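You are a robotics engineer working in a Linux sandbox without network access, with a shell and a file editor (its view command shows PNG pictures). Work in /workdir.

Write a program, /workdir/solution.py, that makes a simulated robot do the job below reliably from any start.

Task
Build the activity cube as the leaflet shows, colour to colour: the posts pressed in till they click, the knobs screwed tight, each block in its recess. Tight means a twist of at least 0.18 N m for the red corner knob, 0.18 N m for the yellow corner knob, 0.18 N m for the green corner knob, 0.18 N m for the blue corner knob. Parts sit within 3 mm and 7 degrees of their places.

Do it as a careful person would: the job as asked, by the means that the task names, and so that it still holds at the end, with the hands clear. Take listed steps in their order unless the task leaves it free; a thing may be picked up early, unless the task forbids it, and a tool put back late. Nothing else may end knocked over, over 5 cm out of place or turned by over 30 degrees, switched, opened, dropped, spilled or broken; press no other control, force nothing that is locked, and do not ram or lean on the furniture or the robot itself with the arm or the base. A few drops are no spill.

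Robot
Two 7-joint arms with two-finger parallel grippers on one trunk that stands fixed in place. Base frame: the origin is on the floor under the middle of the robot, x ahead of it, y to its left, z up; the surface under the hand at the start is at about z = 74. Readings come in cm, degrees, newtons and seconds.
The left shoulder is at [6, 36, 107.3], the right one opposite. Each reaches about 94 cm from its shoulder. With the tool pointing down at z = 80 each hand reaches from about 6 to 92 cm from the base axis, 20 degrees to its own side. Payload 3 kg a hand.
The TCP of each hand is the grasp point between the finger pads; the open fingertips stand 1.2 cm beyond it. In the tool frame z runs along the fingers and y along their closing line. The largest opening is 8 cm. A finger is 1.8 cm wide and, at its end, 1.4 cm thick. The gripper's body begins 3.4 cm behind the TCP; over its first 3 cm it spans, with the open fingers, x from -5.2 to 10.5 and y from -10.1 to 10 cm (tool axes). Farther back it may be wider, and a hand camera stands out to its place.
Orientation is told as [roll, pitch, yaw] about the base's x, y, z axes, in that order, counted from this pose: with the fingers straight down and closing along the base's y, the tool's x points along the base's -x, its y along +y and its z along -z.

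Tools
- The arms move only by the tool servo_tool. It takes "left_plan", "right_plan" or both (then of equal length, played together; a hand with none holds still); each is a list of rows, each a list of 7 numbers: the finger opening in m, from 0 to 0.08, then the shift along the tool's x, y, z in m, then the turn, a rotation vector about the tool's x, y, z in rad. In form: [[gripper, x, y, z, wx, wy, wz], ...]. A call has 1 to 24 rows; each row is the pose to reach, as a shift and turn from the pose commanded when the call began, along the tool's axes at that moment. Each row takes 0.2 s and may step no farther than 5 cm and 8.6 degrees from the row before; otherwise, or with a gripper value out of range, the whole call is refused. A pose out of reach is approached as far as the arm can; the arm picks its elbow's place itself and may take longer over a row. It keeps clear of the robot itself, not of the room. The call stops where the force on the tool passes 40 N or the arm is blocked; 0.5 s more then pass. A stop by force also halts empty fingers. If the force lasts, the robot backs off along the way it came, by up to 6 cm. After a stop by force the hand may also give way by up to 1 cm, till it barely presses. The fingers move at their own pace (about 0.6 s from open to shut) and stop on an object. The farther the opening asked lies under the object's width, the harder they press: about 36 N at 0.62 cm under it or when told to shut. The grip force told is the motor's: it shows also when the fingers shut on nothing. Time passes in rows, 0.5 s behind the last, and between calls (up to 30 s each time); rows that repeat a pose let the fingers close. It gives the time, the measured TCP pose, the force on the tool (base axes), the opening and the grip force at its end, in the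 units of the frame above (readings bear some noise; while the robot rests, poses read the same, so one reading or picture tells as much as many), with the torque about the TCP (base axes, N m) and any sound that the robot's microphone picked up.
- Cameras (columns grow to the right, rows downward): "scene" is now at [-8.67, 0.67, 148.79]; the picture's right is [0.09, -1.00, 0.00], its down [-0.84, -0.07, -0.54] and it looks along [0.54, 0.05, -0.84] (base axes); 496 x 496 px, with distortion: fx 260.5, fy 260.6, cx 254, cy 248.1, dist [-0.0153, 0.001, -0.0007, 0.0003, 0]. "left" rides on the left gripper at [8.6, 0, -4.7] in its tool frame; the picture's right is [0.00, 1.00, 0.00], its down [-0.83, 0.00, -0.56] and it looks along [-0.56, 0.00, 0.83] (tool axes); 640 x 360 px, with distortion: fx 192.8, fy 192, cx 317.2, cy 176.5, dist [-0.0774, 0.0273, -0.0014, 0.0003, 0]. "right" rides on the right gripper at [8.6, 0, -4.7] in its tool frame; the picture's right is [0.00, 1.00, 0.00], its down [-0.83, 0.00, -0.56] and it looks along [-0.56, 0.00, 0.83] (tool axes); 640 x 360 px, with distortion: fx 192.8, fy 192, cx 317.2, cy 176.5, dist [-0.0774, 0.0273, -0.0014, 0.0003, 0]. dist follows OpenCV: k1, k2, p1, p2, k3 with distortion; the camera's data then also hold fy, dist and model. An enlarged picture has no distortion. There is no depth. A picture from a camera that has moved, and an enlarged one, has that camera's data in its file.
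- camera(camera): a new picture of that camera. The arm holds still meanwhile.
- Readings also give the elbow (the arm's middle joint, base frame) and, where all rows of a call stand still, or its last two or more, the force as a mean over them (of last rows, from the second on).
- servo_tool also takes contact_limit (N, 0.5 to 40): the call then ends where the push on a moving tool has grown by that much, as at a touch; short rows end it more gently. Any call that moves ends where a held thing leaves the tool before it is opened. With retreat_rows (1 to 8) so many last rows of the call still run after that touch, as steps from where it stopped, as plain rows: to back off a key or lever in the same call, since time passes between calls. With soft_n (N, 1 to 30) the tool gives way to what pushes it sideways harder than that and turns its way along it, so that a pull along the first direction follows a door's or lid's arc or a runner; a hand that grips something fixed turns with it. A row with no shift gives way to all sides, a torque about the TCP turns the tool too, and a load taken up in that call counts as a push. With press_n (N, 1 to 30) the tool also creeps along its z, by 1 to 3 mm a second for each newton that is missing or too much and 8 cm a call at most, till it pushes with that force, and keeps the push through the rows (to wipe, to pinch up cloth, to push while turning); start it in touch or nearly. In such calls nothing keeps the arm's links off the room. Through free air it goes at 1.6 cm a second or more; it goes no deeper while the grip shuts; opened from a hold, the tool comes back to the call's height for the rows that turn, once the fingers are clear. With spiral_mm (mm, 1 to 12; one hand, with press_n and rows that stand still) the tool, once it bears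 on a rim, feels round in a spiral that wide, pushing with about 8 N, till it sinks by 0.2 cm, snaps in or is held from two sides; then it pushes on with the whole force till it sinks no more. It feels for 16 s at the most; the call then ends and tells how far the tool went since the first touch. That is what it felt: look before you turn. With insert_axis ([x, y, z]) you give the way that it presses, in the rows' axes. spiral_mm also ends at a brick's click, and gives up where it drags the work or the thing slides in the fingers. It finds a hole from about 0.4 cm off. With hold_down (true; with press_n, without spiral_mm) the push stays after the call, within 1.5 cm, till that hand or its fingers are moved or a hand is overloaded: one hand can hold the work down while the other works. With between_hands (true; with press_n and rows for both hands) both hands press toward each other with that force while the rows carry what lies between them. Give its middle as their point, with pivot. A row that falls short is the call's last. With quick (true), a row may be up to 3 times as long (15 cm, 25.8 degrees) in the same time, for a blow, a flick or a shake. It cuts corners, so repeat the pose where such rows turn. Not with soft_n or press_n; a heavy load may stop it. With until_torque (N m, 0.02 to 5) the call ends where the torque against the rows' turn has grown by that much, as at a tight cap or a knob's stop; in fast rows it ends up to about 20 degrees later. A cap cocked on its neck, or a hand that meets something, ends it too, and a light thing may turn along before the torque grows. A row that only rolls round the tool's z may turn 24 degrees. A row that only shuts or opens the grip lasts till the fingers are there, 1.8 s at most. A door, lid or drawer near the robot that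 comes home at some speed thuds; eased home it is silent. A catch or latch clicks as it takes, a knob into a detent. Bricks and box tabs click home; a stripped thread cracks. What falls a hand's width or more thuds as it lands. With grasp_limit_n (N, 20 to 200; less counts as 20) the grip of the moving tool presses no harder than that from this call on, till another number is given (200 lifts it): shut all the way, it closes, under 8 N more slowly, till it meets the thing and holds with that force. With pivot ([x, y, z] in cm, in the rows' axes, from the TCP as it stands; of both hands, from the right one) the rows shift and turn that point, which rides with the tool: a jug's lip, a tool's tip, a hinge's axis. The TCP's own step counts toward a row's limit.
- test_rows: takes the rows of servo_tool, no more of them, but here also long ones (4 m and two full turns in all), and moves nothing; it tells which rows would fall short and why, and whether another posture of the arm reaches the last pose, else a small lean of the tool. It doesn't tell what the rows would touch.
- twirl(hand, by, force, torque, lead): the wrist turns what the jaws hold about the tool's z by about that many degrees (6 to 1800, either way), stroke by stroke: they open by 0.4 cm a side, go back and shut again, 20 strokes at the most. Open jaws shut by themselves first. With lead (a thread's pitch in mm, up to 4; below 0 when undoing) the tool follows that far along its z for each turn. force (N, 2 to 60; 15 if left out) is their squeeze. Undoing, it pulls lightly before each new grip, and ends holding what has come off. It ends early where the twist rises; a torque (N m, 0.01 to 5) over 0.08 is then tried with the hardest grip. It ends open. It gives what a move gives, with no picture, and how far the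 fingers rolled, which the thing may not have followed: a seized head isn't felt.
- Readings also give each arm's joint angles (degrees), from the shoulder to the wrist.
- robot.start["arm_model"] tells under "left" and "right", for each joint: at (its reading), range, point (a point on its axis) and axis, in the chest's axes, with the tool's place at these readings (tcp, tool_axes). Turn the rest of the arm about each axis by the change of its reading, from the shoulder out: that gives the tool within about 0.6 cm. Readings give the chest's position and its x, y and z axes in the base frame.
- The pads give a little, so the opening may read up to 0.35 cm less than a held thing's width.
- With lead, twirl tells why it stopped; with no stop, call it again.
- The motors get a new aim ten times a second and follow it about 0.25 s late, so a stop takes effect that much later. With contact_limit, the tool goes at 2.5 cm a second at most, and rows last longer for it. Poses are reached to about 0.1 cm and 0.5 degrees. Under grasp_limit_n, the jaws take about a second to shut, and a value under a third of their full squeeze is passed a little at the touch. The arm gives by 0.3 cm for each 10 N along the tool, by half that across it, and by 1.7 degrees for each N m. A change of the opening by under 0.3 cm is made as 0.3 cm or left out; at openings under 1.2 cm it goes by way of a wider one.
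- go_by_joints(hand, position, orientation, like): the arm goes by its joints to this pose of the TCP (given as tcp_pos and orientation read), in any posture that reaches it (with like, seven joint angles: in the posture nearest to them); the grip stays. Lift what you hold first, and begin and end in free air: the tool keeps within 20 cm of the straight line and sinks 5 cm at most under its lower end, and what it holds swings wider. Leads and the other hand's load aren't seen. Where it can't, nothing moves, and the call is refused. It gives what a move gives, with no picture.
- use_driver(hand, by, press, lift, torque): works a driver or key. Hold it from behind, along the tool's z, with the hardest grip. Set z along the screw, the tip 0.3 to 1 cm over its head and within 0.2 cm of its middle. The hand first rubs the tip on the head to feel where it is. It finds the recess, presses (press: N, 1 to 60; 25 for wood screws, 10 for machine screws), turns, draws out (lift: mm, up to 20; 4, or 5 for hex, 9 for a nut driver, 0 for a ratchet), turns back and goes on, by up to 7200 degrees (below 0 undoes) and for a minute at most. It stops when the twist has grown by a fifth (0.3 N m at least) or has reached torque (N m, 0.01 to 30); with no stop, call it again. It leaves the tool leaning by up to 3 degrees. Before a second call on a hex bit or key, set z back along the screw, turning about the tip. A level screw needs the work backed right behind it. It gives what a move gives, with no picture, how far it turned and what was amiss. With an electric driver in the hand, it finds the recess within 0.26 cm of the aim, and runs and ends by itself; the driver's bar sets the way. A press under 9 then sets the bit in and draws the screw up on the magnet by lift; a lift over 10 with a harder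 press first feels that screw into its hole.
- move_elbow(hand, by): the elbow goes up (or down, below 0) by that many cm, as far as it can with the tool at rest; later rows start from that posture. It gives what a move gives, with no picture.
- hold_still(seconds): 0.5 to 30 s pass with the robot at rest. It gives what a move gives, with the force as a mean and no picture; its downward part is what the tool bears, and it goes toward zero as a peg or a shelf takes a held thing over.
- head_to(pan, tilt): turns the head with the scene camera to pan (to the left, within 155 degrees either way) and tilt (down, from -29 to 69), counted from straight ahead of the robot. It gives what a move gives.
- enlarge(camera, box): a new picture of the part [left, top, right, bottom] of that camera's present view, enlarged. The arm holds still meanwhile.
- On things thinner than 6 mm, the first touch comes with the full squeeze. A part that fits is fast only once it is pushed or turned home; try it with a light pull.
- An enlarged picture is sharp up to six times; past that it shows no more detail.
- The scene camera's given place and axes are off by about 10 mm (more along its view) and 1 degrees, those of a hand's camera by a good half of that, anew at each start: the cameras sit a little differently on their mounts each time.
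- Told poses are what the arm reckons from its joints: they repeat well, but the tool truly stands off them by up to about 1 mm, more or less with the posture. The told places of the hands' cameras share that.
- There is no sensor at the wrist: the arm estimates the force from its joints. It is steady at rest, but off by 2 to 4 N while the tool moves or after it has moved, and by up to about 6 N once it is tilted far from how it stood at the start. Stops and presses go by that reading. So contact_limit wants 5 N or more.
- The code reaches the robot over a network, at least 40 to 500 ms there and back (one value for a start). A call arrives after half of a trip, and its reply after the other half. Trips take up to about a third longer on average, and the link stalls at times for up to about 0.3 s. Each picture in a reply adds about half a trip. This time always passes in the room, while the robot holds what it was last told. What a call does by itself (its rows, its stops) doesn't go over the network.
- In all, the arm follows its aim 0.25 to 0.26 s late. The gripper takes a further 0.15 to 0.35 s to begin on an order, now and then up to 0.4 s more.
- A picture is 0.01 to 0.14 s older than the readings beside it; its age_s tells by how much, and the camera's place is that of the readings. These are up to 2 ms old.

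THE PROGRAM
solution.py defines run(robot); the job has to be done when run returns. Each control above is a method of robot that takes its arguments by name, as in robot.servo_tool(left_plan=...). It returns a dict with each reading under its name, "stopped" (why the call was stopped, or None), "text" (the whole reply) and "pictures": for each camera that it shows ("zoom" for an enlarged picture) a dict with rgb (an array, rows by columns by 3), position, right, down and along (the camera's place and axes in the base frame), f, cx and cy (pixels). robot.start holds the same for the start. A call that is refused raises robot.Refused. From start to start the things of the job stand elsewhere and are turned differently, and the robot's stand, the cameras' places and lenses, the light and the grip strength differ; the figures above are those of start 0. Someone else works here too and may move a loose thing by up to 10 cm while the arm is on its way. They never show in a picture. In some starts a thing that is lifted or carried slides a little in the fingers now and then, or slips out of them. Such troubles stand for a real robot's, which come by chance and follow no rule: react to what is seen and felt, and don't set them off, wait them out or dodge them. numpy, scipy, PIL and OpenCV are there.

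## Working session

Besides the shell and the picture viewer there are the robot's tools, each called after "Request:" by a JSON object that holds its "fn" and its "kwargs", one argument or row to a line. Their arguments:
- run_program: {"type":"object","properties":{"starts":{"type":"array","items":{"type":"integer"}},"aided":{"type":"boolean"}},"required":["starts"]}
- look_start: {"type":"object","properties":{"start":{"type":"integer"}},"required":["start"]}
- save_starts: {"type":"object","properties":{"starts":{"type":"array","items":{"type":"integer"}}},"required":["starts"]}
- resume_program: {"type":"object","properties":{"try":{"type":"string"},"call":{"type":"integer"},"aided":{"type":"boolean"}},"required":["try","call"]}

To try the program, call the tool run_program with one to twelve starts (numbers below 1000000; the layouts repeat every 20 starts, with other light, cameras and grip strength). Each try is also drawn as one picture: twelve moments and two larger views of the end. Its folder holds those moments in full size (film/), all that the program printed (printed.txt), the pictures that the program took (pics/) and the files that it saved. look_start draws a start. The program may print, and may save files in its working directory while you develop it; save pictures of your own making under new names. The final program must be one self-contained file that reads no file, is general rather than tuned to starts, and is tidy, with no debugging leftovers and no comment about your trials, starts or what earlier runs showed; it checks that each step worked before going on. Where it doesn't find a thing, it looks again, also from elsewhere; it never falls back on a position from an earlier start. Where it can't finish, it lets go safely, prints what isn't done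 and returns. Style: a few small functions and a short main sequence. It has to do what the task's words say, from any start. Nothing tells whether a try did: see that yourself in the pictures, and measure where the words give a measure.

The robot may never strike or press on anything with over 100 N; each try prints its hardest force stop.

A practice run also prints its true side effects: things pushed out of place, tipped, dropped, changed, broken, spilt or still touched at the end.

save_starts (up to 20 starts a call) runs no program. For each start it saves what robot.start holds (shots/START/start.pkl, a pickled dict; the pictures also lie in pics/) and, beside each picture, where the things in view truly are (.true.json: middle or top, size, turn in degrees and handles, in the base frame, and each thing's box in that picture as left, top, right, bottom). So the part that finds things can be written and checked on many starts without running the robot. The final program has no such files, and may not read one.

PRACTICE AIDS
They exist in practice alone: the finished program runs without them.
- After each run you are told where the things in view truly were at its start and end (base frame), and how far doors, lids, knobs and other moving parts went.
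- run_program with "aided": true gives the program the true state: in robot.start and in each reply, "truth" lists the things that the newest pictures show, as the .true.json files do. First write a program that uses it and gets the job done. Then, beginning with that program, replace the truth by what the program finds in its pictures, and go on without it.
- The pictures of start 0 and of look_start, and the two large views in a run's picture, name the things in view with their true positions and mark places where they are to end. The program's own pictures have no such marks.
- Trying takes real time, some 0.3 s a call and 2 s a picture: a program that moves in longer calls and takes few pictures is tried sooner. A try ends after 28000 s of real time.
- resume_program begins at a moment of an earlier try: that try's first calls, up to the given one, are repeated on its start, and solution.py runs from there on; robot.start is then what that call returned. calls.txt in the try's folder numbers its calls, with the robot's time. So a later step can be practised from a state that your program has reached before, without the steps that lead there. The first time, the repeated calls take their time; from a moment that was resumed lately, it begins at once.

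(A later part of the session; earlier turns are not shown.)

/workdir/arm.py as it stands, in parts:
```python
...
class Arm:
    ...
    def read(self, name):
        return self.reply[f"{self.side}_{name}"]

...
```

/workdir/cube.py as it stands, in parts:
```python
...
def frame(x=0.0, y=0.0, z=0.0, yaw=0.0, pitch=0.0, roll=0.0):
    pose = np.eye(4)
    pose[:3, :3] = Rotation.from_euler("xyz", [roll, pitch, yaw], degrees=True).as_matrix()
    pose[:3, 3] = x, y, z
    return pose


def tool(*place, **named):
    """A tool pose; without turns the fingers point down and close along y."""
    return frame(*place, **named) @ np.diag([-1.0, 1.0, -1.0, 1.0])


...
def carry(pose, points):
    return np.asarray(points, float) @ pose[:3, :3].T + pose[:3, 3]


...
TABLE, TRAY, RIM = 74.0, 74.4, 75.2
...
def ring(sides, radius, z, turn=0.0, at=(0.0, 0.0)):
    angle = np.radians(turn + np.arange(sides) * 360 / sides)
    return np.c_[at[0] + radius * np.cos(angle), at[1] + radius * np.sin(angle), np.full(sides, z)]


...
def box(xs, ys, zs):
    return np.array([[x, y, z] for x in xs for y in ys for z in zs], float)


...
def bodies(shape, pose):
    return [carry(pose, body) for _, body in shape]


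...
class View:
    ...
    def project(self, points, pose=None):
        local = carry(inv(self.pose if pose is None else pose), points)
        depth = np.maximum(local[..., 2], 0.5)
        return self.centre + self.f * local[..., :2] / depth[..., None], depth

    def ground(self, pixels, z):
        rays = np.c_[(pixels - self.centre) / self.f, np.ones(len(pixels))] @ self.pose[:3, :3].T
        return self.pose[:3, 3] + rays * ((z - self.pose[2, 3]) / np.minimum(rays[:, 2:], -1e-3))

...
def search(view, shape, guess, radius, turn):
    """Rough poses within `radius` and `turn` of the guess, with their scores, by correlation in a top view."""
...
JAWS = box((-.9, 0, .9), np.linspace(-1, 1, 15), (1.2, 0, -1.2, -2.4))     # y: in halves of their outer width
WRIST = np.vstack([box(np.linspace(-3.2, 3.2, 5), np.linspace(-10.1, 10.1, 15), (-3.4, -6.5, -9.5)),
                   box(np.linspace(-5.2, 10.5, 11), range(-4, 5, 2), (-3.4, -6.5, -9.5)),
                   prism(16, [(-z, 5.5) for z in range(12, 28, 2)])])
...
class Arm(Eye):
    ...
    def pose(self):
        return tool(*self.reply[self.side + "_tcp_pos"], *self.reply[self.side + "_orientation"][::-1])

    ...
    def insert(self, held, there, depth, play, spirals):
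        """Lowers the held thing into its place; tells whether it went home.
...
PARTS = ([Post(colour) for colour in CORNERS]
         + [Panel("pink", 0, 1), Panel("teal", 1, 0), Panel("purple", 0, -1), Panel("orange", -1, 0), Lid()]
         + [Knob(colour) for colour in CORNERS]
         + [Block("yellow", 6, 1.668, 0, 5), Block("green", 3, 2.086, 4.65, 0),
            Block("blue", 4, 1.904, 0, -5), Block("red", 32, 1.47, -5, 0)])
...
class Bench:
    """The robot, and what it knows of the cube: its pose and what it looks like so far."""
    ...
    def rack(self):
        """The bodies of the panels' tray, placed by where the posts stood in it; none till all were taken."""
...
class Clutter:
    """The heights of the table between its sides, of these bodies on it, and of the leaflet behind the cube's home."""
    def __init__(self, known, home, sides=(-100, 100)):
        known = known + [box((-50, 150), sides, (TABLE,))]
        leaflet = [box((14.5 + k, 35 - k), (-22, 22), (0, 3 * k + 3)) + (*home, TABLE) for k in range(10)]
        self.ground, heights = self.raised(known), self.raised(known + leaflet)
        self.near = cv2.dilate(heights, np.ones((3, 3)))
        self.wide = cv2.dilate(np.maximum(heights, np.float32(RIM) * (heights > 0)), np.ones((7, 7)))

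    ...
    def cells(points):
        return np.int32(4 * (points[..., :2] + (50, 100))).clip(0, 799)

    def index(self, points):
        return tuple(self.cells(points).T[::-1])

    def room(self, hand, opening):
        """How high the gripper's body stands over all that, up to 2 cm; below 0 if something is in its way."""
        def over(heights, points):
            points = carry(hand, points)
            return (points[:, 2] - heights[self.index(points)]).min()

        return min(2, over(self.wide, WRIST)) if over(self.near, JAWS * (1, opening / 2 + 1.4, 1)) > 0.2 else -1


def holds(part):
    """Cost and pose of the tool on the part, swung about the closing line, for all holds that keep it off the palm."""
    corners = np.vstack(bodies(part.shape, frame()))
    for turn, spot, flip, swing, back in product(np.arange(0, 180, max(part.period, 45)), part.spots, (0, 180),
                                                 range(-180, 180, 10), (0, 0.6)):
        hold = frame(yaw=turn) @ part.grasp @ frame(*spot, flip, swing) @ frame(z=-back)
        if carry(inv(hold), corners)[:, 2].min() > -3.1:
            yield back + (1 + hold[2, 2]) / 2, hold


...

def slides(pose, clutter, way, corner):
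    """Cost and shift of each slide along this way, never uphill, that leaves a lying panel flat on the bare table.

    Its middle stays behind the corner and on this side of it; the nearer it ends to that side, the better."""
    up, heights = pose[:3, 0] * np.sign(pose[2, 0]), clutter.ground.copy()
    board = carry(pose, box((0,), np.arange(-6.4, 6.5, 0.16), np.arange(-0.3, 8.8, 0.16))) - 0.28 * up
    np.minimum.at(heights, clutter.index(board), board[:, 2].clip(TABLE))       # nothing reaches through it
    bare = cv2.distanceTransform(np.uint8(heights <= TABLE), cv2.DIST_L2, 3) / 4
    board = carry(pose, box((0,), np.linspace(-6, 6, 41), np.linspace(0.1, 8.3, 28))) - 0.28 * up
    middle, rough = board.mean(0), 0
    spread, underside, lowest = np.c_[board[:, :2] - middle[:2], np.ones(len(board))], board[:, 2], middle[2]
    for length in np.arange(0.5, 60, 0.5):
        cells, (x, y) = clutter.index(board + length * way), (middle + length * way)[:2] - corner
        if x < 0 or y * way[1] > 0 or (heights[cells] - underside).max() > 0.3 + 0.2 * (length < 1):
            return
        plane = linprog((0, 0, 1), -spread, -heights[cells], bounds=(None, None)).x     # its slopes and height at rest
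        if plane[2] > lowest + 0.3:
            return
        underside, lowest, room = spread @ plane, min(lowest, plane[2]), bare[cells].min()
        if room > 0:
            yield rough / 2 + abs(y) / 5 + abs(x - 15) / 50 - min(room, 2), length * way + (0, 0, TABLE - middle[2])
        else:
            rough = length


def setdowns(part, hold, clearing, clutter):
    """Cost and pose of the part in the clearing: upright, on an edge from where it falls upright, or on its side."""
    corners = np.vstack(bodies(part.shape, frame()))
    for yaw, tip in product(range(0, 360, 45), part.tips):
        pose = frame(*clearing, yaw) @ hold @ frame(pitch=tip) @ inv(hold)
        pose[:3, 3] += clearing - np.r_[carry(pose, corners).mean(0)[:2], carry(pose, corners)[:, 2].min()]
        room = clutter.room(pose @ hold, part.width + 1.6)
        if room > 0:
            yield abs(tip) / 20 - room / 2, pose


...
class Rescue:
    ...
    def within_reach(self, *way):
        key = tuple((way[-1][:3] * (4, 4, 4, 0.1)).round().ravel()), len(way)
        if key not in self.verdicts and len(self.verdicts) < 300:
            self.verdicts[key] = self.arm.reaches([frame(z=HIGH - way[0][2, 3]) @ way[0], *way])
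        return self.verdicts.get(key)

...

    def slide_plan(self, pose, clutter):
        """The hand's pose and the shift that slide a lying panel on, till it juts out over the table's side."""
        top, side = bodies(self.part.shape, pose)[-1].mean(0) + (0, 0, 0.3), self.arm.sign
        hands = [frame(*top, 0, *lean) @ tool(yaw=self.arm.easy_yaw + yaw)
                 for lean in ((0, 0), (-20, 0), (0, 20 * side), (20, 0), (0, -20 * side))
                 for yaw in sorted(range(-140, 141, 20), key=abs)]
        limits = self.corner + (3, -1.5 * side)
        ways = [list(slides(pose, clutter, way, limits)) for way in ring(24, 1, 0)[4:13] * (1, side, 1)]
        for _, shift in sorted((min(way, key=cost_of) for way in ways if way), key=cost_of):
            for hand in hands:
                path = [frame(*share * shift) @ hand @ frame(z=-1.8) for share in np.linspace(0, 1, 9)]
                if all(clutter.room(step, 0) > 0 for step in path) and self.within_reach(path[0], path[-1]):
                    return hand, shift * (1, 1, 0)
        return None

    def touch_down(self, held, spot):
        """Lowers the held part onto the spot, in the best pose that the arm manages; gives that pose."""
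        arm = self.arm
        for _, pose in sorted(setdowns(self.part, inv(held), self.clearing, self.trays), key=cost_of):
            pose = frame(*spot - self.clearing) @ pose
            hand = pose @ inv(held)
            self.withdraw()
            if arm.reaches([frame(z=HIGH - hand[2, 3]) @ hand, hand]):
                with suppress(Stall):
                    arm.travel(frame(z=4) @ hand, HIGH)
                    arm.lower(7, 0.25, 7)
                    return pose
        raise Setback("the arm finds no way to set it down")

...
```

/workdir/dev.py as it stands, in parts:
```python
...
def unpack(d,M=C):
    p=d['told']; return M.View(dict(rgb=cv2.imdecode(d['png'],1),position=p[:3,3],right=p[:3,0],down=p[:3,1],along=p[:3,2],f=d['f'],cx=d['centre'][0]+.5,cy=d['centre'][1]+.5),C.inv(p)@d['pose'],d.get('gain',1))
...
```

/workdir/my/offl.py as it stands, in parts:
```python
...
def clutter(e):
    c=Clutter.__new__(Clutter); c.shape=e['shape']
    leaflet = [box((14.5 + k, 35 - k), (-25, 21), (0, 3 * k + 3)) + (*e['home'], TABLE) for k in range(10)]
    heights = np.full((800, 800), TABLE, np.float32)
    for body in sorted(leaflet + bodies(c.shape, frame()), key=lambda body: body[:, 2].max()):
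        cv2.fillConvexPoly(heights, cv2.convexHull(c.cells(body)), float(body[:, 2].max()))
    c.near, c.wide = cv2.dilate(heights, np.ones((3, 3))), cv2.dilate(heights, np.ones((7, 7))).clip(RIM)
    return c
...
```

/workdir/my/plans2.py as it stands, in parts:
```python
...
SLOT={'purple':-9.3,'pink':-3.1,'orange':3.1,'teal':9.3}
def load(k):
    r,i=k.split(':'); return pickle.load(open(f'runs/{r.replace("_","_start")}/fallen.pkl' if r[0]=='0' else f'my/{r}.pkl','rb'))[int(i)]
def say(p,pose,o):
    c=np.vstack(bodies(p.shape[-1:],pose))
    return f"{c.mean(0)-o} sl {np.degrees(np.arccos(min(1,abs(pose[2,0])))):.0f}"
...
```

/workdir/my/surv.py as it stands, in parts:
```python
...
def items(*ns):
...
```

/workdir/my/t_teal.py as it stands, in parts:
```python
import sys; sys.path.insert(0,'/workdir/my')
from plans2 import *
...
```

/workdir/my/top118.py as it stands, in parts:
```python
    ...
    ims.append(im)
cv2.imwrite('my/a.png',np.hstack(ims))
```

```bash
cd /workdir && python - <<'EOF'
s=open('cube.py').read()
def rep(a,b,n=1):
    global s
    assert s.count(a)==n,(a,s.count(a))
    s=s.replace(a,b)
def between(a,b,new):
    global s
    i=s.index(a); j=s.index(b,i); s=s[:i]+new+s[j:]
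between('def slides(','def setdowns','''def slides(pose, clutter, way, corner):
    """Cost, point to press and shift of each slide along this way that leaves a lying panel flat on the bare table.

    It never goes uphill, nor takes the fingers past the corner; the nearer it ends to the table's side, the better."""
    up, heights = pose[:3, 0] * np.sign(pose[2, 0]), clutter.ground.copy()
    board = carry(pose, box((0,), np.arange(-6.4, 6.5, 0.16), np.arange(-0.3, 8.8, 0.16))) - 0.28 * up
    np.minimum.at(heights, clutter.index(board), board[:, 2].clip(TABLE))       # nothing reaches through it
    bare = cv2.distanceTransform(np.uint8(heights <= TABLE), cv2.DIST_L2, 3) / 4
    board = carry(pose, box((0,), np.linspace(-6, 6, 41), np.linspace(0.1, 8.3, 28))) - 0.28 * up
    middle, rough = board.mean(0), 0
    top = middle + 0.56 * up + 3 * (way - (way @ up) * up) * (way[0] > 0.1)
    spread, underside, lowest = np.c_[board[:, :2] - middle[:2], np.ones(len(board))], board[:, 2], middle[2]
    for length in np.arange(0.5, 60, 0.5):
        cells, (x, y) = clutter.index(board + length * way), (top + length * way)[:2] - corner
        if x < 0 or y * way[1] > 0.01 or (heights[cells] - underside).max() > (0.3 if length > 0.5 else 0.5):
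            return
        plane = linprog((0, 0, 1), -spread, -heights[cells], bounds=(None, None)).x     # its slopes and height at rest
        if plane[2] > lowest + 0.3:
            return
        underside, lowest, room = spread @ plane, min(lowest, plane[2]), min(2, bare[cells].min())
        rough = rough if room else length
        if room:
            yield rough / 2 + np.hypot(x - 15, 2 * y) / 20 - room, top, length * way + (0, 0, TABLE - middle[2])
        if rough and room == 2:
            return


''')
between('    def slide_plan(','    def touch_down','''    def slide_plan(self, pose, clutter):
        """The hand's pose and the shift that slide a lying panel on, till it juts out over the table's side."""
        side = self.arm.sign
        limits = self.corner + (3, -1.5 * side)
        ways = [list(slides(pose, clutter, way, limits)) for way in ring(24, 1, 0)[4:13] * (1, side, 1)]
        leans = (0, 0), (-20, 0), (0, -20 * side), (20, 0), (0, 20 * side)
        for _, top, shift in sorted((min(way, key=cost_of) for way in ways if way), key=cost_of):
            for lean, yaw in product(leans, sorted(range(-140, 141, 10), key=abs)):
                hand = frame(*top, 0, *lean) @ tool(yaw=self.arm.easy_yaw + yaw)
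                path = [frame(*share * shift) @ hand @ frame(z=-1.8) for share in np.linspace(0, 1, 9)]
                if all(clutter.room(step, 0) > 0 for step in path) and self.within_reach(path[0], path[-1]):
                    return hand, shift * (1, 1, 0)
        return None

''')
open('cube.py','w').write(s)
EOF
awk 'length>120' cube.py; timeout 560 python my/plans2.py 2>&1 | cut -c1-190
```

```text
r118:0 orange [-1.   8.3 77.2] sl 1 | NO WAY cpu 3
r118:1 orange [ 0.7  7.  77.3] sl 1 | drag [-21.3  -5.7] yaw 50 | drag [  0. -27.] yaw 50 | cpu 1
037_0:0 purple [-17.   12.4  75.2] sl 10 | drag [-3.5 -2. ] yaw 50 | drag [  0. -34.] yaw 50 | cpu 1
037_1:1 purple [-14.5  13.   75.4] sl 15 | drag [-6. -0.] yaw 50 | drag [  0. -14.] yaw 50 | drag [-0.1 -0.5] yaw 50 | drag [ 0.1 -0.5] yaw 50 | NO WAY cpu 3
037_12:0 orange [13.1 10.9 76.2] sl 22 | drag [  8.  -13.9] yaw 90 [0.  0.3] | drag [  0. -21.] yaw 50 | cpu 1
037_15:0 purple [-2.4 10.2 77.3] sl 0 | drag [-18.  -0.] yaw 48 [0.3 0. ] | drag [  0. -36.] yaw 50 | cpu 1
037_3:0 orange [-1.   9.1 77.2] sl 0 | drag [-19.5  -0. ] yaw 90 | drag [  0.  -31.5] yaw 50 | cpu 1
037_5:0 purple [-20.5  22.7  74.3] sl 0 | drag [ 0.1 -0.5] yaw 50 | drag [-0.2 -0.4] yaw 50 | drag [ 0.1 -0.5] yaw 50 | drag [ 0.1 -0.5] yaw 50 | NO WAY cpu 2
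037_8:0 orange [ 5.1  8.2 77. ] sl 19 | ASKEW askew 50 z [ 0.3  0.3 -0.9] x [ 0.9 -0.4  0.1] hold [0.  4.7 7. ] [-0.  -0.9 -0.3] cpu 3
055_0:0 orange [-2.7  9.2 77.3] sl 1 | drag [-18.  -0.] yaw 80 | drag [  0.  -32.5] yaw 50 | cpu 1
055_1:1 orange [10.4 20.  75.3] sl 14 | NO WAY cpu 3
055_3:0 purple [-15.7   6.6  75.4] sl 10 | NO WAY cpu 3
055_4:0 teal [13.3 10.6 76. ] sl 23 | drag [  6.6 -24.6] yaw 42 [0.  0.3] | drag [-20.8 -12. ] yaw 50 | cpu 2
055_5:0 purple [-21.1  17.9  74.7] sl 8 | NO WAY cpu 2
055_6:2 teal [15.2  5.8 76.3] sl 23 | drag [  6.  -10.4] yaw 40 | drag [  0. -18.] yaw 50 | cpu 1
055_7:0 orange [13.7  6.1 76.2] sl 19 | drag [  8.3 -14.3] yaw 50 | drag [ -4. -15.] yaw 50 | cpu 1
055_8:0 purple [-2.4 -0.1 76.3] sl 0 | NO WAY cpu 3
055_9:1 purple [-6.8 25.5 76.3] sl 0 | NO WAY cpu 3
056_1:0 purple [-3.7  9.  77.3] sl 0 | drag [-16.9  -9.7] yaw 0 [0.  0.3] | drag [  5.6 -20.8] yaw 50 | drag [ 0.3 -0.4] yaw 50 | drag [ 0.  -2.5] yaw 50 | cpu 2
056_10:0 orange [ 8.   7.8 77.2] sl 22 | ASKEW askew 43 z [-0.5  0.1 -0.9] x [-0.4 -0.9  0.1] hold [-0.  -3.3  7. ] [ 0.   0.5 -0.9] cpu 3
056_11:0 teal [13.9 10.2 76.9] sl 11 | drag [  7.5 -13. ] yaw 62 [0.  0.3] | drag [  0. -22.] yaw 50 | cpu 1
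056_12:0 orange [-3.7  9.7 77.3] sl 1 | drag [-16.9  -4.5] yaw 81 [ 0.  -0.3] | drag [  0. -31.] yaw 50 | cpu 1
056_2:0 orange [ 7.7  9.9 77.3] sl 1 | drag [ 12.8 -22.1] yaw 50 | drag [-13.4 -13.4] yaw 50 | cpu 1
056_3:0 purple [-17.   10.   75.1] sl 11 | drag [-3.5 -0. ] yaw 50 | drag [  0.  -32.5] yaw 50 | cpu 1
056_3:3 orange [ 9.2  8.9 77.3] sl 0 | drag [ 10.8 -18.6] yaw 50 | drag [ -3.5 -13. ] yaw 50 | cpu 1
056_4:0 purple [-15.5  11.6  75.4] sl 14 | drag [-4.9 -4.9] yaw 50 | drag [  0.  -32.5] yaw 50 | cpu 1
056_6:0 teal [14.1 10.  77.1] sl 15 | drag [  6.8 -11.7] yaw 50 | drag [  0. -21.] yaw 50 | cpu 1
056_6:3 purple [-15.8  10.   75.4] sl 15 | drag [-4.3 -1.2] yaw 50 | drag [  0. -31.] yaw 50 | cpu 1
056_8:0 purple [-16.    9.8  75.3] sl 11 | drag [-4.5 -0. ] yaw 50 | drag [  0.  -35.5] yaw 50 | cpu 1
056_9:0 teal [13.9  9.9 77. ] sl 12 | drag [  7.3 -12.6] yaw 62 [0.  0.3] | drag [  0. -22.] yaw 50 | cpu 1
057_13:0 purple [-15.9  11.1  75.3] sl 12 | drag [-4.6 -4.6] yaw 50 | drag [  0.  -31.5] yaw 50 | cpu 1
057_14:0 purple [-16.1  10.8  75.3] sl 13 | drag [-4.3 -2.5] yaw 50 | drag [  0. -34.] yaw 50 | cpu 1
057_15:0 orange [-4.4 11.6 77.3] sl 0 | drag [-16.  -0.] yaw 50 | drag [  0. -37.] yaw 50 | cpu 1
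057_17:0 teal [13.  10.9 76.1] sl 24 | NO WAY cpu 3
057_18:0 purple [-15.8  12.2  75.3] sl 13 | drag [-4.8 -2.7] yaw 50 | drag [  0. -35.] yaw 50 | cpu 1
057_19:0 teal [12.8 10.7 76.1] sl 23 | drag [  7.  -26.1] yaw 42 [0.  0.3] | drag [-28.5  -7.6] yaw 50 | drag [ 0.3 -0.4] yaw 50 | drag [ 0.  -2.5] yaw 50 | cpu 2
057_19:3 purple [-17.2   9.6  75.4] sl 8 | drag [-3.5 -2. ] yaw 50 | drag [  0.  -33.5] yaw 50 | cpu 1
057_20:0 teal [13.   8.9 76.2] sl 21 | drag [  8.3 -14.3] yaw 50 | drag [  0.  -17.5] yaw 50 | cpu 1
057_21:0 purple [-3.3 11.4 77.3] sl 0 | drag [-17.  -0.] yaw 0 | drag [  0. -36.] yaw 50 | cpu 1
057_23:0 orange [-3.6 11.1 77.3] sl 0 | drag [-17.  -0.] yaw 50 | drag [  0.  -33.5] yaw 50 | cpu 1
057_24:0 teal [14.3 11.  75.9] sl 15 | NO WAY cpu 3
```

```bash
cd /workdir && cat > my/dbg9.py <<'EOF'
import sys; sys.path.insert(0,'/workdir/my'); sys.path.insert(0,'/workdir')
from plans2 import *
import cv2
tiles=[]
for k in sys.argv[1:]:
    e=load(k); p=[q for q in PARTS if q.name==e['part']][0]; pose=e['pose']; home=e['home']; src=e['source']
    if 'rack' not in e:
        b=Bench.__new__(Bench); b.home=home; b.sources={q:frame(src[0,3]-SLOT[p.colour]+x,src[1,3]-10.5) for q,x in zip(PARTS,SLOT.values())}; e['rack']=b.rack()
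    o=e['rack'][5].mean(0)*(1,1,0)
    cl=Clutter(bodies(e['known'],frame())+e['rack'],home,(home[1]-60,100)); lim=np.array([o[0]-20.7,home[1]-58.5])
    out=[]
    for way in ring(24,1,0)[4:13]*(1,-1,1):
        g=slides(pose,cl,way,lim); L=[]; last=[0]
        def tr(f,ev,a):
            if f.f_code.co_name=='slides':
                if ev=='return': last[0]=(f.f_locals.get('length'),f.f_lineno-slides.__code__.co_firstlineno)
                return tr
        sys.settrace(tr); L=list(g); sys.settrace(None)
        out.append(f"{last[0][0]:.1f}/{last[0][1]}"+('*' if L else ''))
    print(k,say(p,pose,o),*out)
    im=cv2.applyColorMap(np.uint8(((cl.near-73.5)*28).clip(0,255)),cv2.COLORMAP_JET)
    cv2.polylines(im,[cv2.convexHull(cl.cells(bodies(p.shape,pose)[-1]))],True,(255,255,255))
    c=cl.cells(o); t=im[c[1]-100:c[1]+140,c[0]-110:c[0]+110].transpose(1,0,2)[::-1,::-1].copy(); cv2.putText(t,k,(2,12),0,.45,(255,255,255)); tiles.append(t)
while len(tiles)%5: tiles.append(0*tiles[0])
cv2.imwrite('my/a.png',np.vstack([np.hstack(tiles[i:i+5]) for i in range(0,len(tiles),5)]))
EOF
python my/dbg9.py r118:0 037_1:1 037_5:0 055_1:1 055_3:0 055_5:0 055_8:0 055_9:1 057_17:0 057_24:0
```

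```text
r118:0 [-1.   8.3 77.2] sl 1 5.0/15 5.5/15 7.0/15 6.5/15 6.5/15 9.5/15 11.5/15 20.5/15* 20.0/15*
037_1:1 [-14.5  13.   75.4] sl 15 1.0/15 1.0/15 1.5/15 10.0/15 12.5/15* 9.0/15* 7.5/15* 6.5/15* 6.5/15*
037_5:0 [-20.5  22.7  74.3] sl 0 2.0/15* 2.5/15* 3.0/15* 1.0/15* 0.5/15 0.5/15 0.5/15 0.5/15 0.5/15
055_1:1 [10.4 20.  75.3] sl 14 2.0/15 1.5/18 1.5/15 1.5/18 1.5/18 1.5/18 2.5/18 4.5/18 31.5/15*
055_3:0 [-15.7   6.6  75.4] sl 10 3.0/18 5.0/15 5.5/15 7.5/15 10.0/15 7.0/15 6.0/15 5.5/15 5.0/15
055_5:0 [-21.1  17.9  74.7] sl 8 0.5/15 0.5/15 0.5/15 0.5/15 0.5/15 0.5/15 0.5/15 0.5/15 0.5/15
055_8:0 [-2.4 -0.1 76.3] sl 0 0.5/15 0.5/15 0.5/15 0.5/15 0.5/15 1.0/15 1.0/15 1.0/15 1.0/15
055_9:1 [-6.8 25.5 76.3] sl 0 3.5/15 4.5/15 5.5/15 5.0/15 1.5/15 1.0/15 1.0/15 0.5/15 0.5/15
057_17:0 [13.  10.9 76.1] sl 24 15.0/24* 27.0/24* 27.5/24* 2.5/18 1.5/18 1.0/18 1.0/18 1.0/18 1.0/18
057_24:0 [14.3 11.  75.9] sl 15 12.0/24* 23.0/24* 27.5/24* 2.0/15 2.5/18 1.0/15 1.0/15 0.5/15 0.5/15
```

View /workdir/my/a.png

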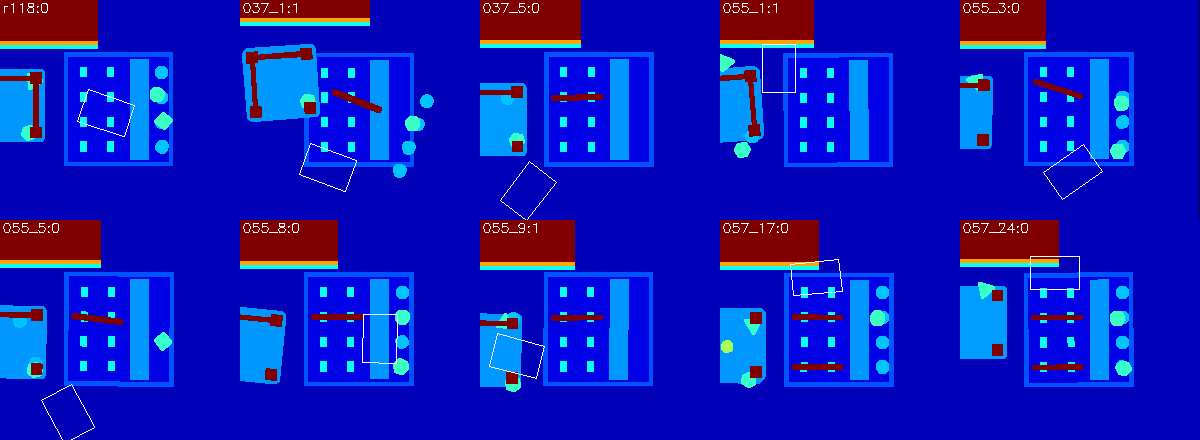

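```bash
cd /workdir && cat > my/leaf.py <<'EOF'
import sys; sys.path.insert(0,'/workdir/my'); sys.path.insert(0,'/workdir')
from plans2 import *
import cv2,dev
tiles=[]
for k,idx in (('057_24:0',(0,1,3)),('057_17:0',(0,1,3))):
    e=load(k); home=np.r_[e['home'],TABLE]
    for i in idx:
        v=dev.unpack(e['views'][i]); im=np.uint8(v.rgb.clip(0,255)).copy()
        def line(a,b,c):
            P=v.project(home+np.linspace(a,b,20))[0]; cv2.polylines(im,[np.int32(P)],False,c,1)
        line((14.5,-22,0),(14.5,22,0),(255,0,0)); line((14.5,-22,0),(19.5,-22,15),(255,0,0)); line((14.5,-22,0),(25,-22,0),(255,0,0))
        line((16.5,-19,0),(16.5,19,0),(0,0,255)); line((16.5,-19,0),(21.5,-19,15),(0,0,255))
        tiles.append(cv2.resize(im,(480,270)))
cv2.imwrite('my/a.png',np.vstack([np.hstack(tiles[i:i+3]) for i in (0,3)])[...,::-1])
EOF
python my/leaf.py
```

```text
(no output)
```

View /workdir/my/a.png

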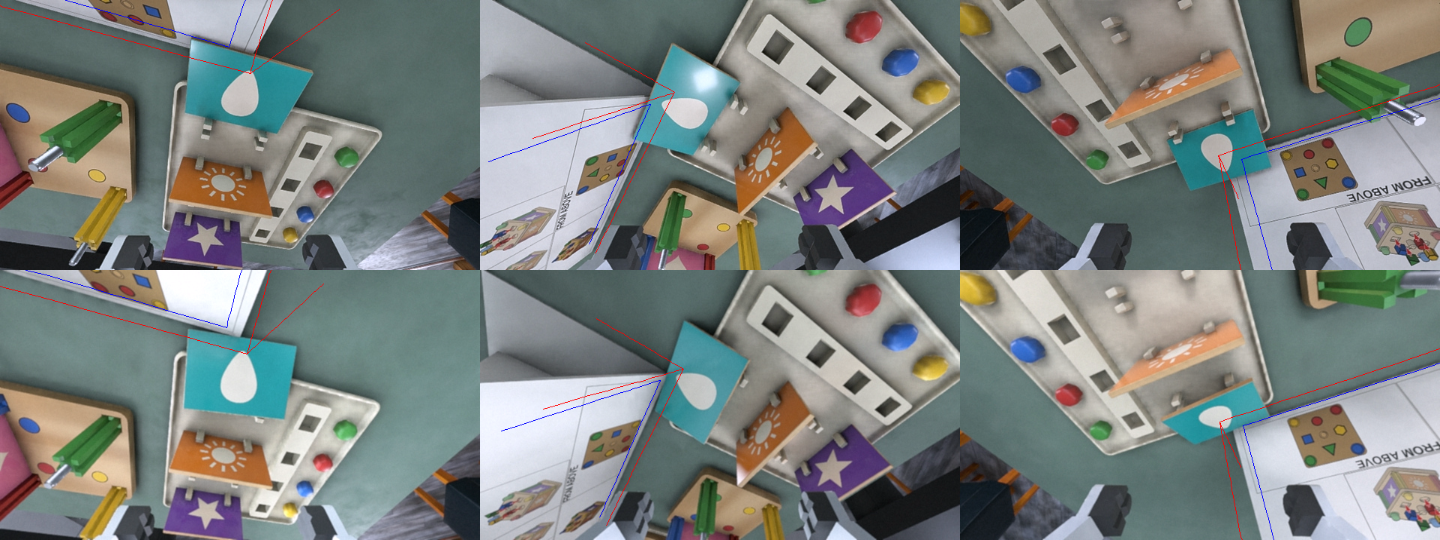

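```bash
cd /workdir && python - <<'EOF'
import pickle,numpy as np,sys,re
sys.path.insert(0,'/workdir')
from cube import *
np.set_printoptions(suppress=True,precision=1)
for k in '057_start15 057_start21 057_start23 057_start13 057_start14 056_start12 056_start2 056_start3'.split():
    E=pickle.load(open(f'runs/{k}/fallen.pkl','rb')); L=[l for l in open(f'runs/{k}/log.txt') if re.search('=  (examined|slide|plan)',l)]
    acts={}
    i=-1
    for l in L:
        if 'examined' in l: i+=1
        else: acts[i]=l[8:38].strip()
    print(k); ref=None
    for i,e in enumerate(E[:4]):
        if 'others' not in e: continue
        kn={n:v[:2,3] for n,v in e['others'].items() if 'knob' in n}
        ref=ref or kn
        d=[kn[n]-ref[n] for n in kn if n in ref]
        print('  ',e['part'][:6],bodies(PARTS[4].shape,e['pose'])[-1].mean(0)-e['rack'][5].mean(0)*(1,1,0),'knobs moved',np.median(d,0) if d else '', '->',acts.get(i))
EOF
```

```text
057_start15
   orange [-4.4 11.6 77.3] knobs moved [0. 0.] -> slide [-6.  0.  0.] call 363
   orange [-8.8 12.3 77.3] knobs moved [-1.7  0.2] -> slide [-1.5  0.   0. ] call 39
   orange [-10.   12.4  77. ] knobs moved [-1.8  0.1] -> plan askew 50.0 hand [42.6  -7
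   orange [ -2.9 -17.2  78.1] knobs moved [ 13.  -88.9] -> None
057_start21
   purple [-3.3 11.4 77.3] knobs moved [0. 0.] -> slide [-7.5  0.   0. ] call 29
   purple [-8.  11.4 77.3] knobs moved [-2.1  0.6] -> slide [-2.77 -1.15  0.  ] call
   purple [-10.8  10.3  77.3] knobs moved [-2.2  0.6] -> plan askew 52.0 hand [ 39.54 -
   purple [-10.7  10.3  77.3] knobs moved [-2.1  0.6] -> plan askew 52.0 hand [ 39.56 -
057_start23
   orange [-3.6 11.1 77.3] knobs moved [0. 0.] -> slide [-7.5  0.   0. ] call 34
   orange [-9.9 11.4 77.3] knobs moved [-3.2  1. ] -> slide [-1.5  0.   0. ] call 38
   orange [-10.6  11.4  77.3] knobs moved [-3.8  1. ] -> plan askew 52.0 hand [ 46.42 -
   orange [-13.    8.2  77. ] knobs moved [-3.5  0.8] -> plan askew 50.0 hand [ 43.29 -
057_start13
   purple [-15.9  11.1  75.3] knobs moved [0. 0.] -> slide [-7.  0.  0.] call 334
   purple [-20.1  11.1  74.3] knobs moved [ 0. -0.] -> slide [-2.5  0.   0. ] call 36
   purple [-22.6  11.1  74.3] knobs moved [ 0. -0.] -> plan askew 50.0 hand [ 35.43 -
   purple [-21.9  11.   74.3] knobs moved [-0. -0.] -> slide [-1.  0.  0.] call 439
057_start14
   purple [-16.1  10.8  75.3] knobs moved [0. 0.] -> slide [-6.5  0.   0. ] call 31
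   purple [-21.3  10.6  74.3] knobs moved [ 0.1 -0. ] -> slide [-1.5  0.   0. ] call 34
   purple [-22.7  10.6  74.3] knobs moved [ 0.1 -0. ] -> plan askew 50.0 hand [ 31.94 -
   purple [ -1.9 -13.8  74.3] knobs moved [0.1 0. ] -> slide [-20.5   0.    0. ] call
056_start12
   orange [-3.7  9.7 77.3] knobs moved [0. 0.] -> slide [-7.5  0.   0. ] call 34
   orange [-6.3  9.8 76.9] knobs moved [-1.2  0.1] -> plan askew 30.0 hand [ 46.96 -
   orange [ -3.1 -19.5  80. ] knobs moved [-0.7  0.1] -> plan askew 0.0 hand [ 47.73 -5
056_start2
   orange [ 7.7  9.9 77.3] knobs moved [0. 0.] -> slide [-6.36  6.36 -0.  ] call
   orange [ 1.5 17.3 76.3] knobs moved [-0.1  0.1] -> plan askew 50.0 hand [ 53.35 -
056_start3
   purple [-17.   10.   75.1] knobs moved [0. 0.] -> slide [-5.5  0.   0. ] call 32
   purple [-20.5  10.1  74.3] knobs moved [-0. -0.] -> slide [-2.  0.  0.] call 399
   purple [-22.6  10.1  74.3] knobs moved [ 0. -0.] -> plan askew 50.0 hand [ 35.53 -
   orange [ 9.2  8.9 77.3] knobs moved [ 0.1 -0. ] -> slide [-6.36  6.36  0.  ] call
```

```bash
cd /workdir && python - <<'EOF'
s=open('cube.py').read()
def rep(a,b,n=1):
    global s
    assert s.count(a)==n,(a,s.count(a))
    s=s.replace(a,b)
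def between(a,b,new):
    global s
    i=s.index(a); j=s.index(b,i); s=s[:i]+new+s[j:]
rep("box((14.5 + k, 35 - k), (-22, 22), (0, 3 * k + 3))","box((15.5 + k, 36 - k), (-21, 21), (0, 2.8 * k + 2.8))")
between('    def room(self, hand, opening):','def holds(','''    def over(self, heights, points):
        return (points[:, 2] - heights[self.index(points)]).min()

    def headroom(self, hand):
        """How high the gripper's body stands over all that, up to 2 cm."""
        return min(2, self.over(self.wide, carry(hand, WRIST)))

    def room(self, hand, opening):
        """The same, but below 0 also if something is in the fingers' way."""
        return self.headroom(hand) if self.over(self.near, carry(hand, JAWS * (1, opening / 2 + 1.4, 1))) > 0.2 else -1


''')
rep("3 * (way - (way @ up) * up) * (way[0] > 0.1)","2 * (way - (way @ up) * up) * (up[2] < 0.995)")
rep("(top + length * way)[:2] - corner","(middle + length * way)[:2] - corner")
rep("It never goes uphill, nor takes the fingers past the corner; the nearer","It never goes uphill, nor takes its middle past the corner; the nearer")
rep('''            yield rough / 2 + np.hypot(x - 15, 2 * y) / 20 - room, top, length * way + (0, 0, TABLE - middle[2])
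''','''            cost = rough / 2 + 15 * max(0, way[0]) + np.hypot(x - 15, 2 * y) / 20 - room
            yield cost, top, length * way + (0, 0, TABLE - middle[2])
''')
rep("@ hand @ frame(z=-1.8) for share","@ hand @ frame(z=-1.2) for share")
rep("all(clutter.room(step, 0) > 0 for step in path)","all(clutter.headroom(step) > 0 for step in path)")
open('cube.py','w').write(s)
EOF
awk 'length>120' cube.py; timeout 560 python my/plans2.py 2>&1 | sed 's/ cpu.*//; s/drag //g' | cut -c1-150
```

```text
r118:0 orange [-1.   8.3 77.2] sl 1 | [-19.3  -5.2] yaw 50 | [  0.  -28.5] yaw 50 |
r118:1 orange [ 0.7  7.  77.3] sl 1 | [-21.3  -5.7] yaw 50 | [  0. -27.] yaw 50 |
037_0:0 purple [-17.   12.4  75.2] sl 10 | [-3.5 -2. ] yaw 50 | [  0. -34.] yaw 50 |
037_1:1 purple [-14.5  13.   75.4] sl 15 | [-6.3 -1.7] yaw 50 | [ 0.3 -1. ] yaw 50 | [  0.  -11.5] yaw 50 | [-0.1 -0.5] yaw 50 | NO WAY
037_12:0 orange [13.1 10.9 76.2] sl 22 | [  0. -28.] yaw 50 | [-20.3  -5.4] yaw 50 | [ 0.  -1.5] yaw 50 |
037_15:0 purple [-2.4 10.2 77.3] sl 0 | [-17.9  -4.8] yaw 48 [0.3 0. ] | [  0. -31.] yaw 50 |
037_3:0 orange [-1.   9.1 77.2] sl 0 | [-19.3  -5.2] yaw 50 | [  0.  -26.5] yaw 50 |
037_5:0 purple [-20.5  22.7  74.3] sl 0 | [-0.1 -0.5] yaw 50 | [ 0.  -0.5] yaw 50 | [ 0.  -0.5] yaw 50 | [ 0.  -0.5] yaw 50 | NO WAY
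037_8:0 orange [ 5.1  8.2 77. ] sl 19 | ASKEW askew 50 z [ 0.3  0.3 -0.9] x [ 0.9 -0.4  0.1] hold [0.  4.7 7. ] [-0.  -0.9 -0.3]
055_0:0 orange [-2.7  9.2 77.3] sl 1 | [-17.9  -4.8] yaw 50 | [  0. -28.] yaw 50 |
055_1:1 orange [10.4 20.  75.3] sl 14 | NO WAY
055_3:0 purple [-15.7   6.6  75.4] sl 10 | [-5. -0.] yaw 50 | [ 0.1 -0.5] yaw 50 | [ 0.  -0.5] yaw 50 | [ 0.  -0.5] yaw 50 | NO WAY
055_4:0 teal [13.3 10.6 76. ] sl 23 | [  0. -27.] yaw 161 [0.3 0. ] | [-16.9  -9.7] yaw 50 |
055_5:0 purple [-21.1  17.9  74.7] sl 8 | NO WAY
055_6:2 teal [15.2  5.8 76.3] sl 23 | [  5.4 -20.3] yaw 120 | [-27.   -7.2] yaw 50 | [ 0.  -0.5] yaw 50 |
055_7:0 orange [13.7  6.1 76.2] sl 19 | [  0.  -20.5] yaw 50 | [-15.6  -9. ] yaw 50 |
055_8:0 purple [-2.4 -0.1 76.3] sl 0 | NO WAY
055_9:1 purple [-6.8 25.5 76.3] sl 0 | NO WAY
056_1:0 purple [-3.7  9.  77.3] sl 0 | [-16.9  -4.5] yaw 0 | [  0. -29.] yaw 50 |
056_10:0 orange [ 8.   7.8 77.2] sl 22 | ASKEW askew 43 z [-0.5  0.1 -0.9] x [-0.4 -0.9  0.1] hold [-0.  -3.3  7. ] [ 0.   0.5 -0.9]
056_11:0 teal [13.9 10.2 76.9] sl 11 | [  0. -27.] yaw 161 [0.3 0. ] | [-14.3  -8.2] yaw 50 |
056_12:0 orange [-3.7  9.7 77.3] sl 1 | [-16.9  -4.5] yaw 50 | [  0. -31.] yaw 50 |
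056_2:0 orange [ 7.7  9.9 77.3] sl 1 | [-28.   -7.5] yaw 50 | [  0. -28.] yaw 50 |
056_3:0 purple [-17.   10.   75.1] sl 11 | [-3.5 -0. ] yaw 50 | [  0.  -32.5] yaw 50 |
056_3:3 orange [ 9.2  8.9 77.3] sl 0 | [-29.5  -7.9] yaw 50 | [  0.  -23.5] yaw 50 |
056_4:0 purple [-15.5  11.6  75.4] sl 14 | [-5.2 -3. ] yaw 50 | [  0.  -34.5] yaw 50 |
056_6:0 teal [14.1 10.  77.1] sl 15 | [  6.5 -24.1] yaw 50 | [-27.5  -7.4] yaw 50 | [ 0. -1.] yaw 50 |
056_6:3 purple [-15.8  10.   75.4] sl 15 | [-4.3 -1.2] yaw 50 | [  0. -31.] yaw 50 |
056_8:0 purple [-16.    9.8  75.3] sl 11 | [-4.5 -0. ] yaw 50 | [  0.  -35.5] yaw 50 |
056_9:0 teal [13.9  9.9 77. ] sl 12 | [  7.3 -12.6] yaw 42 [0.  0.3] | [  0. -22.] yaw 50 |
057_13:0 purple [-15.9  11.1  75.3] sl 12 | [-4.8 -1.3] yaw 50 | [ 0.3 -1. ] yaw 50 | [  0.  -33.5] yaw 50 |
057_14:0 purple [-16.1  10.8  75.3] sl 13 | [-4.3 -2.5] yaw 50 | [  0. -34.] yaw 50 |
057_15:0 orange [-4.4 11.6 77.3] sl 0 | [-16.  -0.] yaw 50 | [  0. -37.] yaw 50 |
057_17:0 teal [13.  10.9 76.1] sl 24 | [  0.  -27.5] yaw 161 [0.3 0. ] | [-16.   -9.2] yaw 50 |
057_18:0 purple [-15.8  12.2  75.3] sl 13 | [-4.8 -2.7] yaw 50 | [  0. -35.] yaw 50 |
057_19:0 teal [12.8 10.7 76.1] sl 23 | [  0.  -27.5] yaw 161 [0.3 0. ] | [-16.   -9.2] yaw 50 |
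057_19:3 purple [-17.2   9.6  75.4] sl 8 | [-3.5 -2. ] yaw 50 | [  0.  -33.5] yaw 50 |
057_20:0 teal [13.   8.9 76.2] sl 21 | [  0. -26.] yaw 180 | [-19.8  -5.3] yaw 50 | [ 0.  -0.5] yaw 50 |
057_21:0 purple [-3.3 11.4 77.3] sl 0 | [-17.  -0.] yaw 0 | [  0. -36.] yaw 50 |
057_23:0 orange [-3.6 11.1 77.3] sl 0 | [-17.  -0.] yaw 50 | [  0.  -33.5] yaw 50 |
057_24:0 teal [14.3 11.  75.9] sl 15 | [  6.  -22.2] yaw 52 [0.  0.3] | [ -8.5 -14.7] yaw 50 |
```

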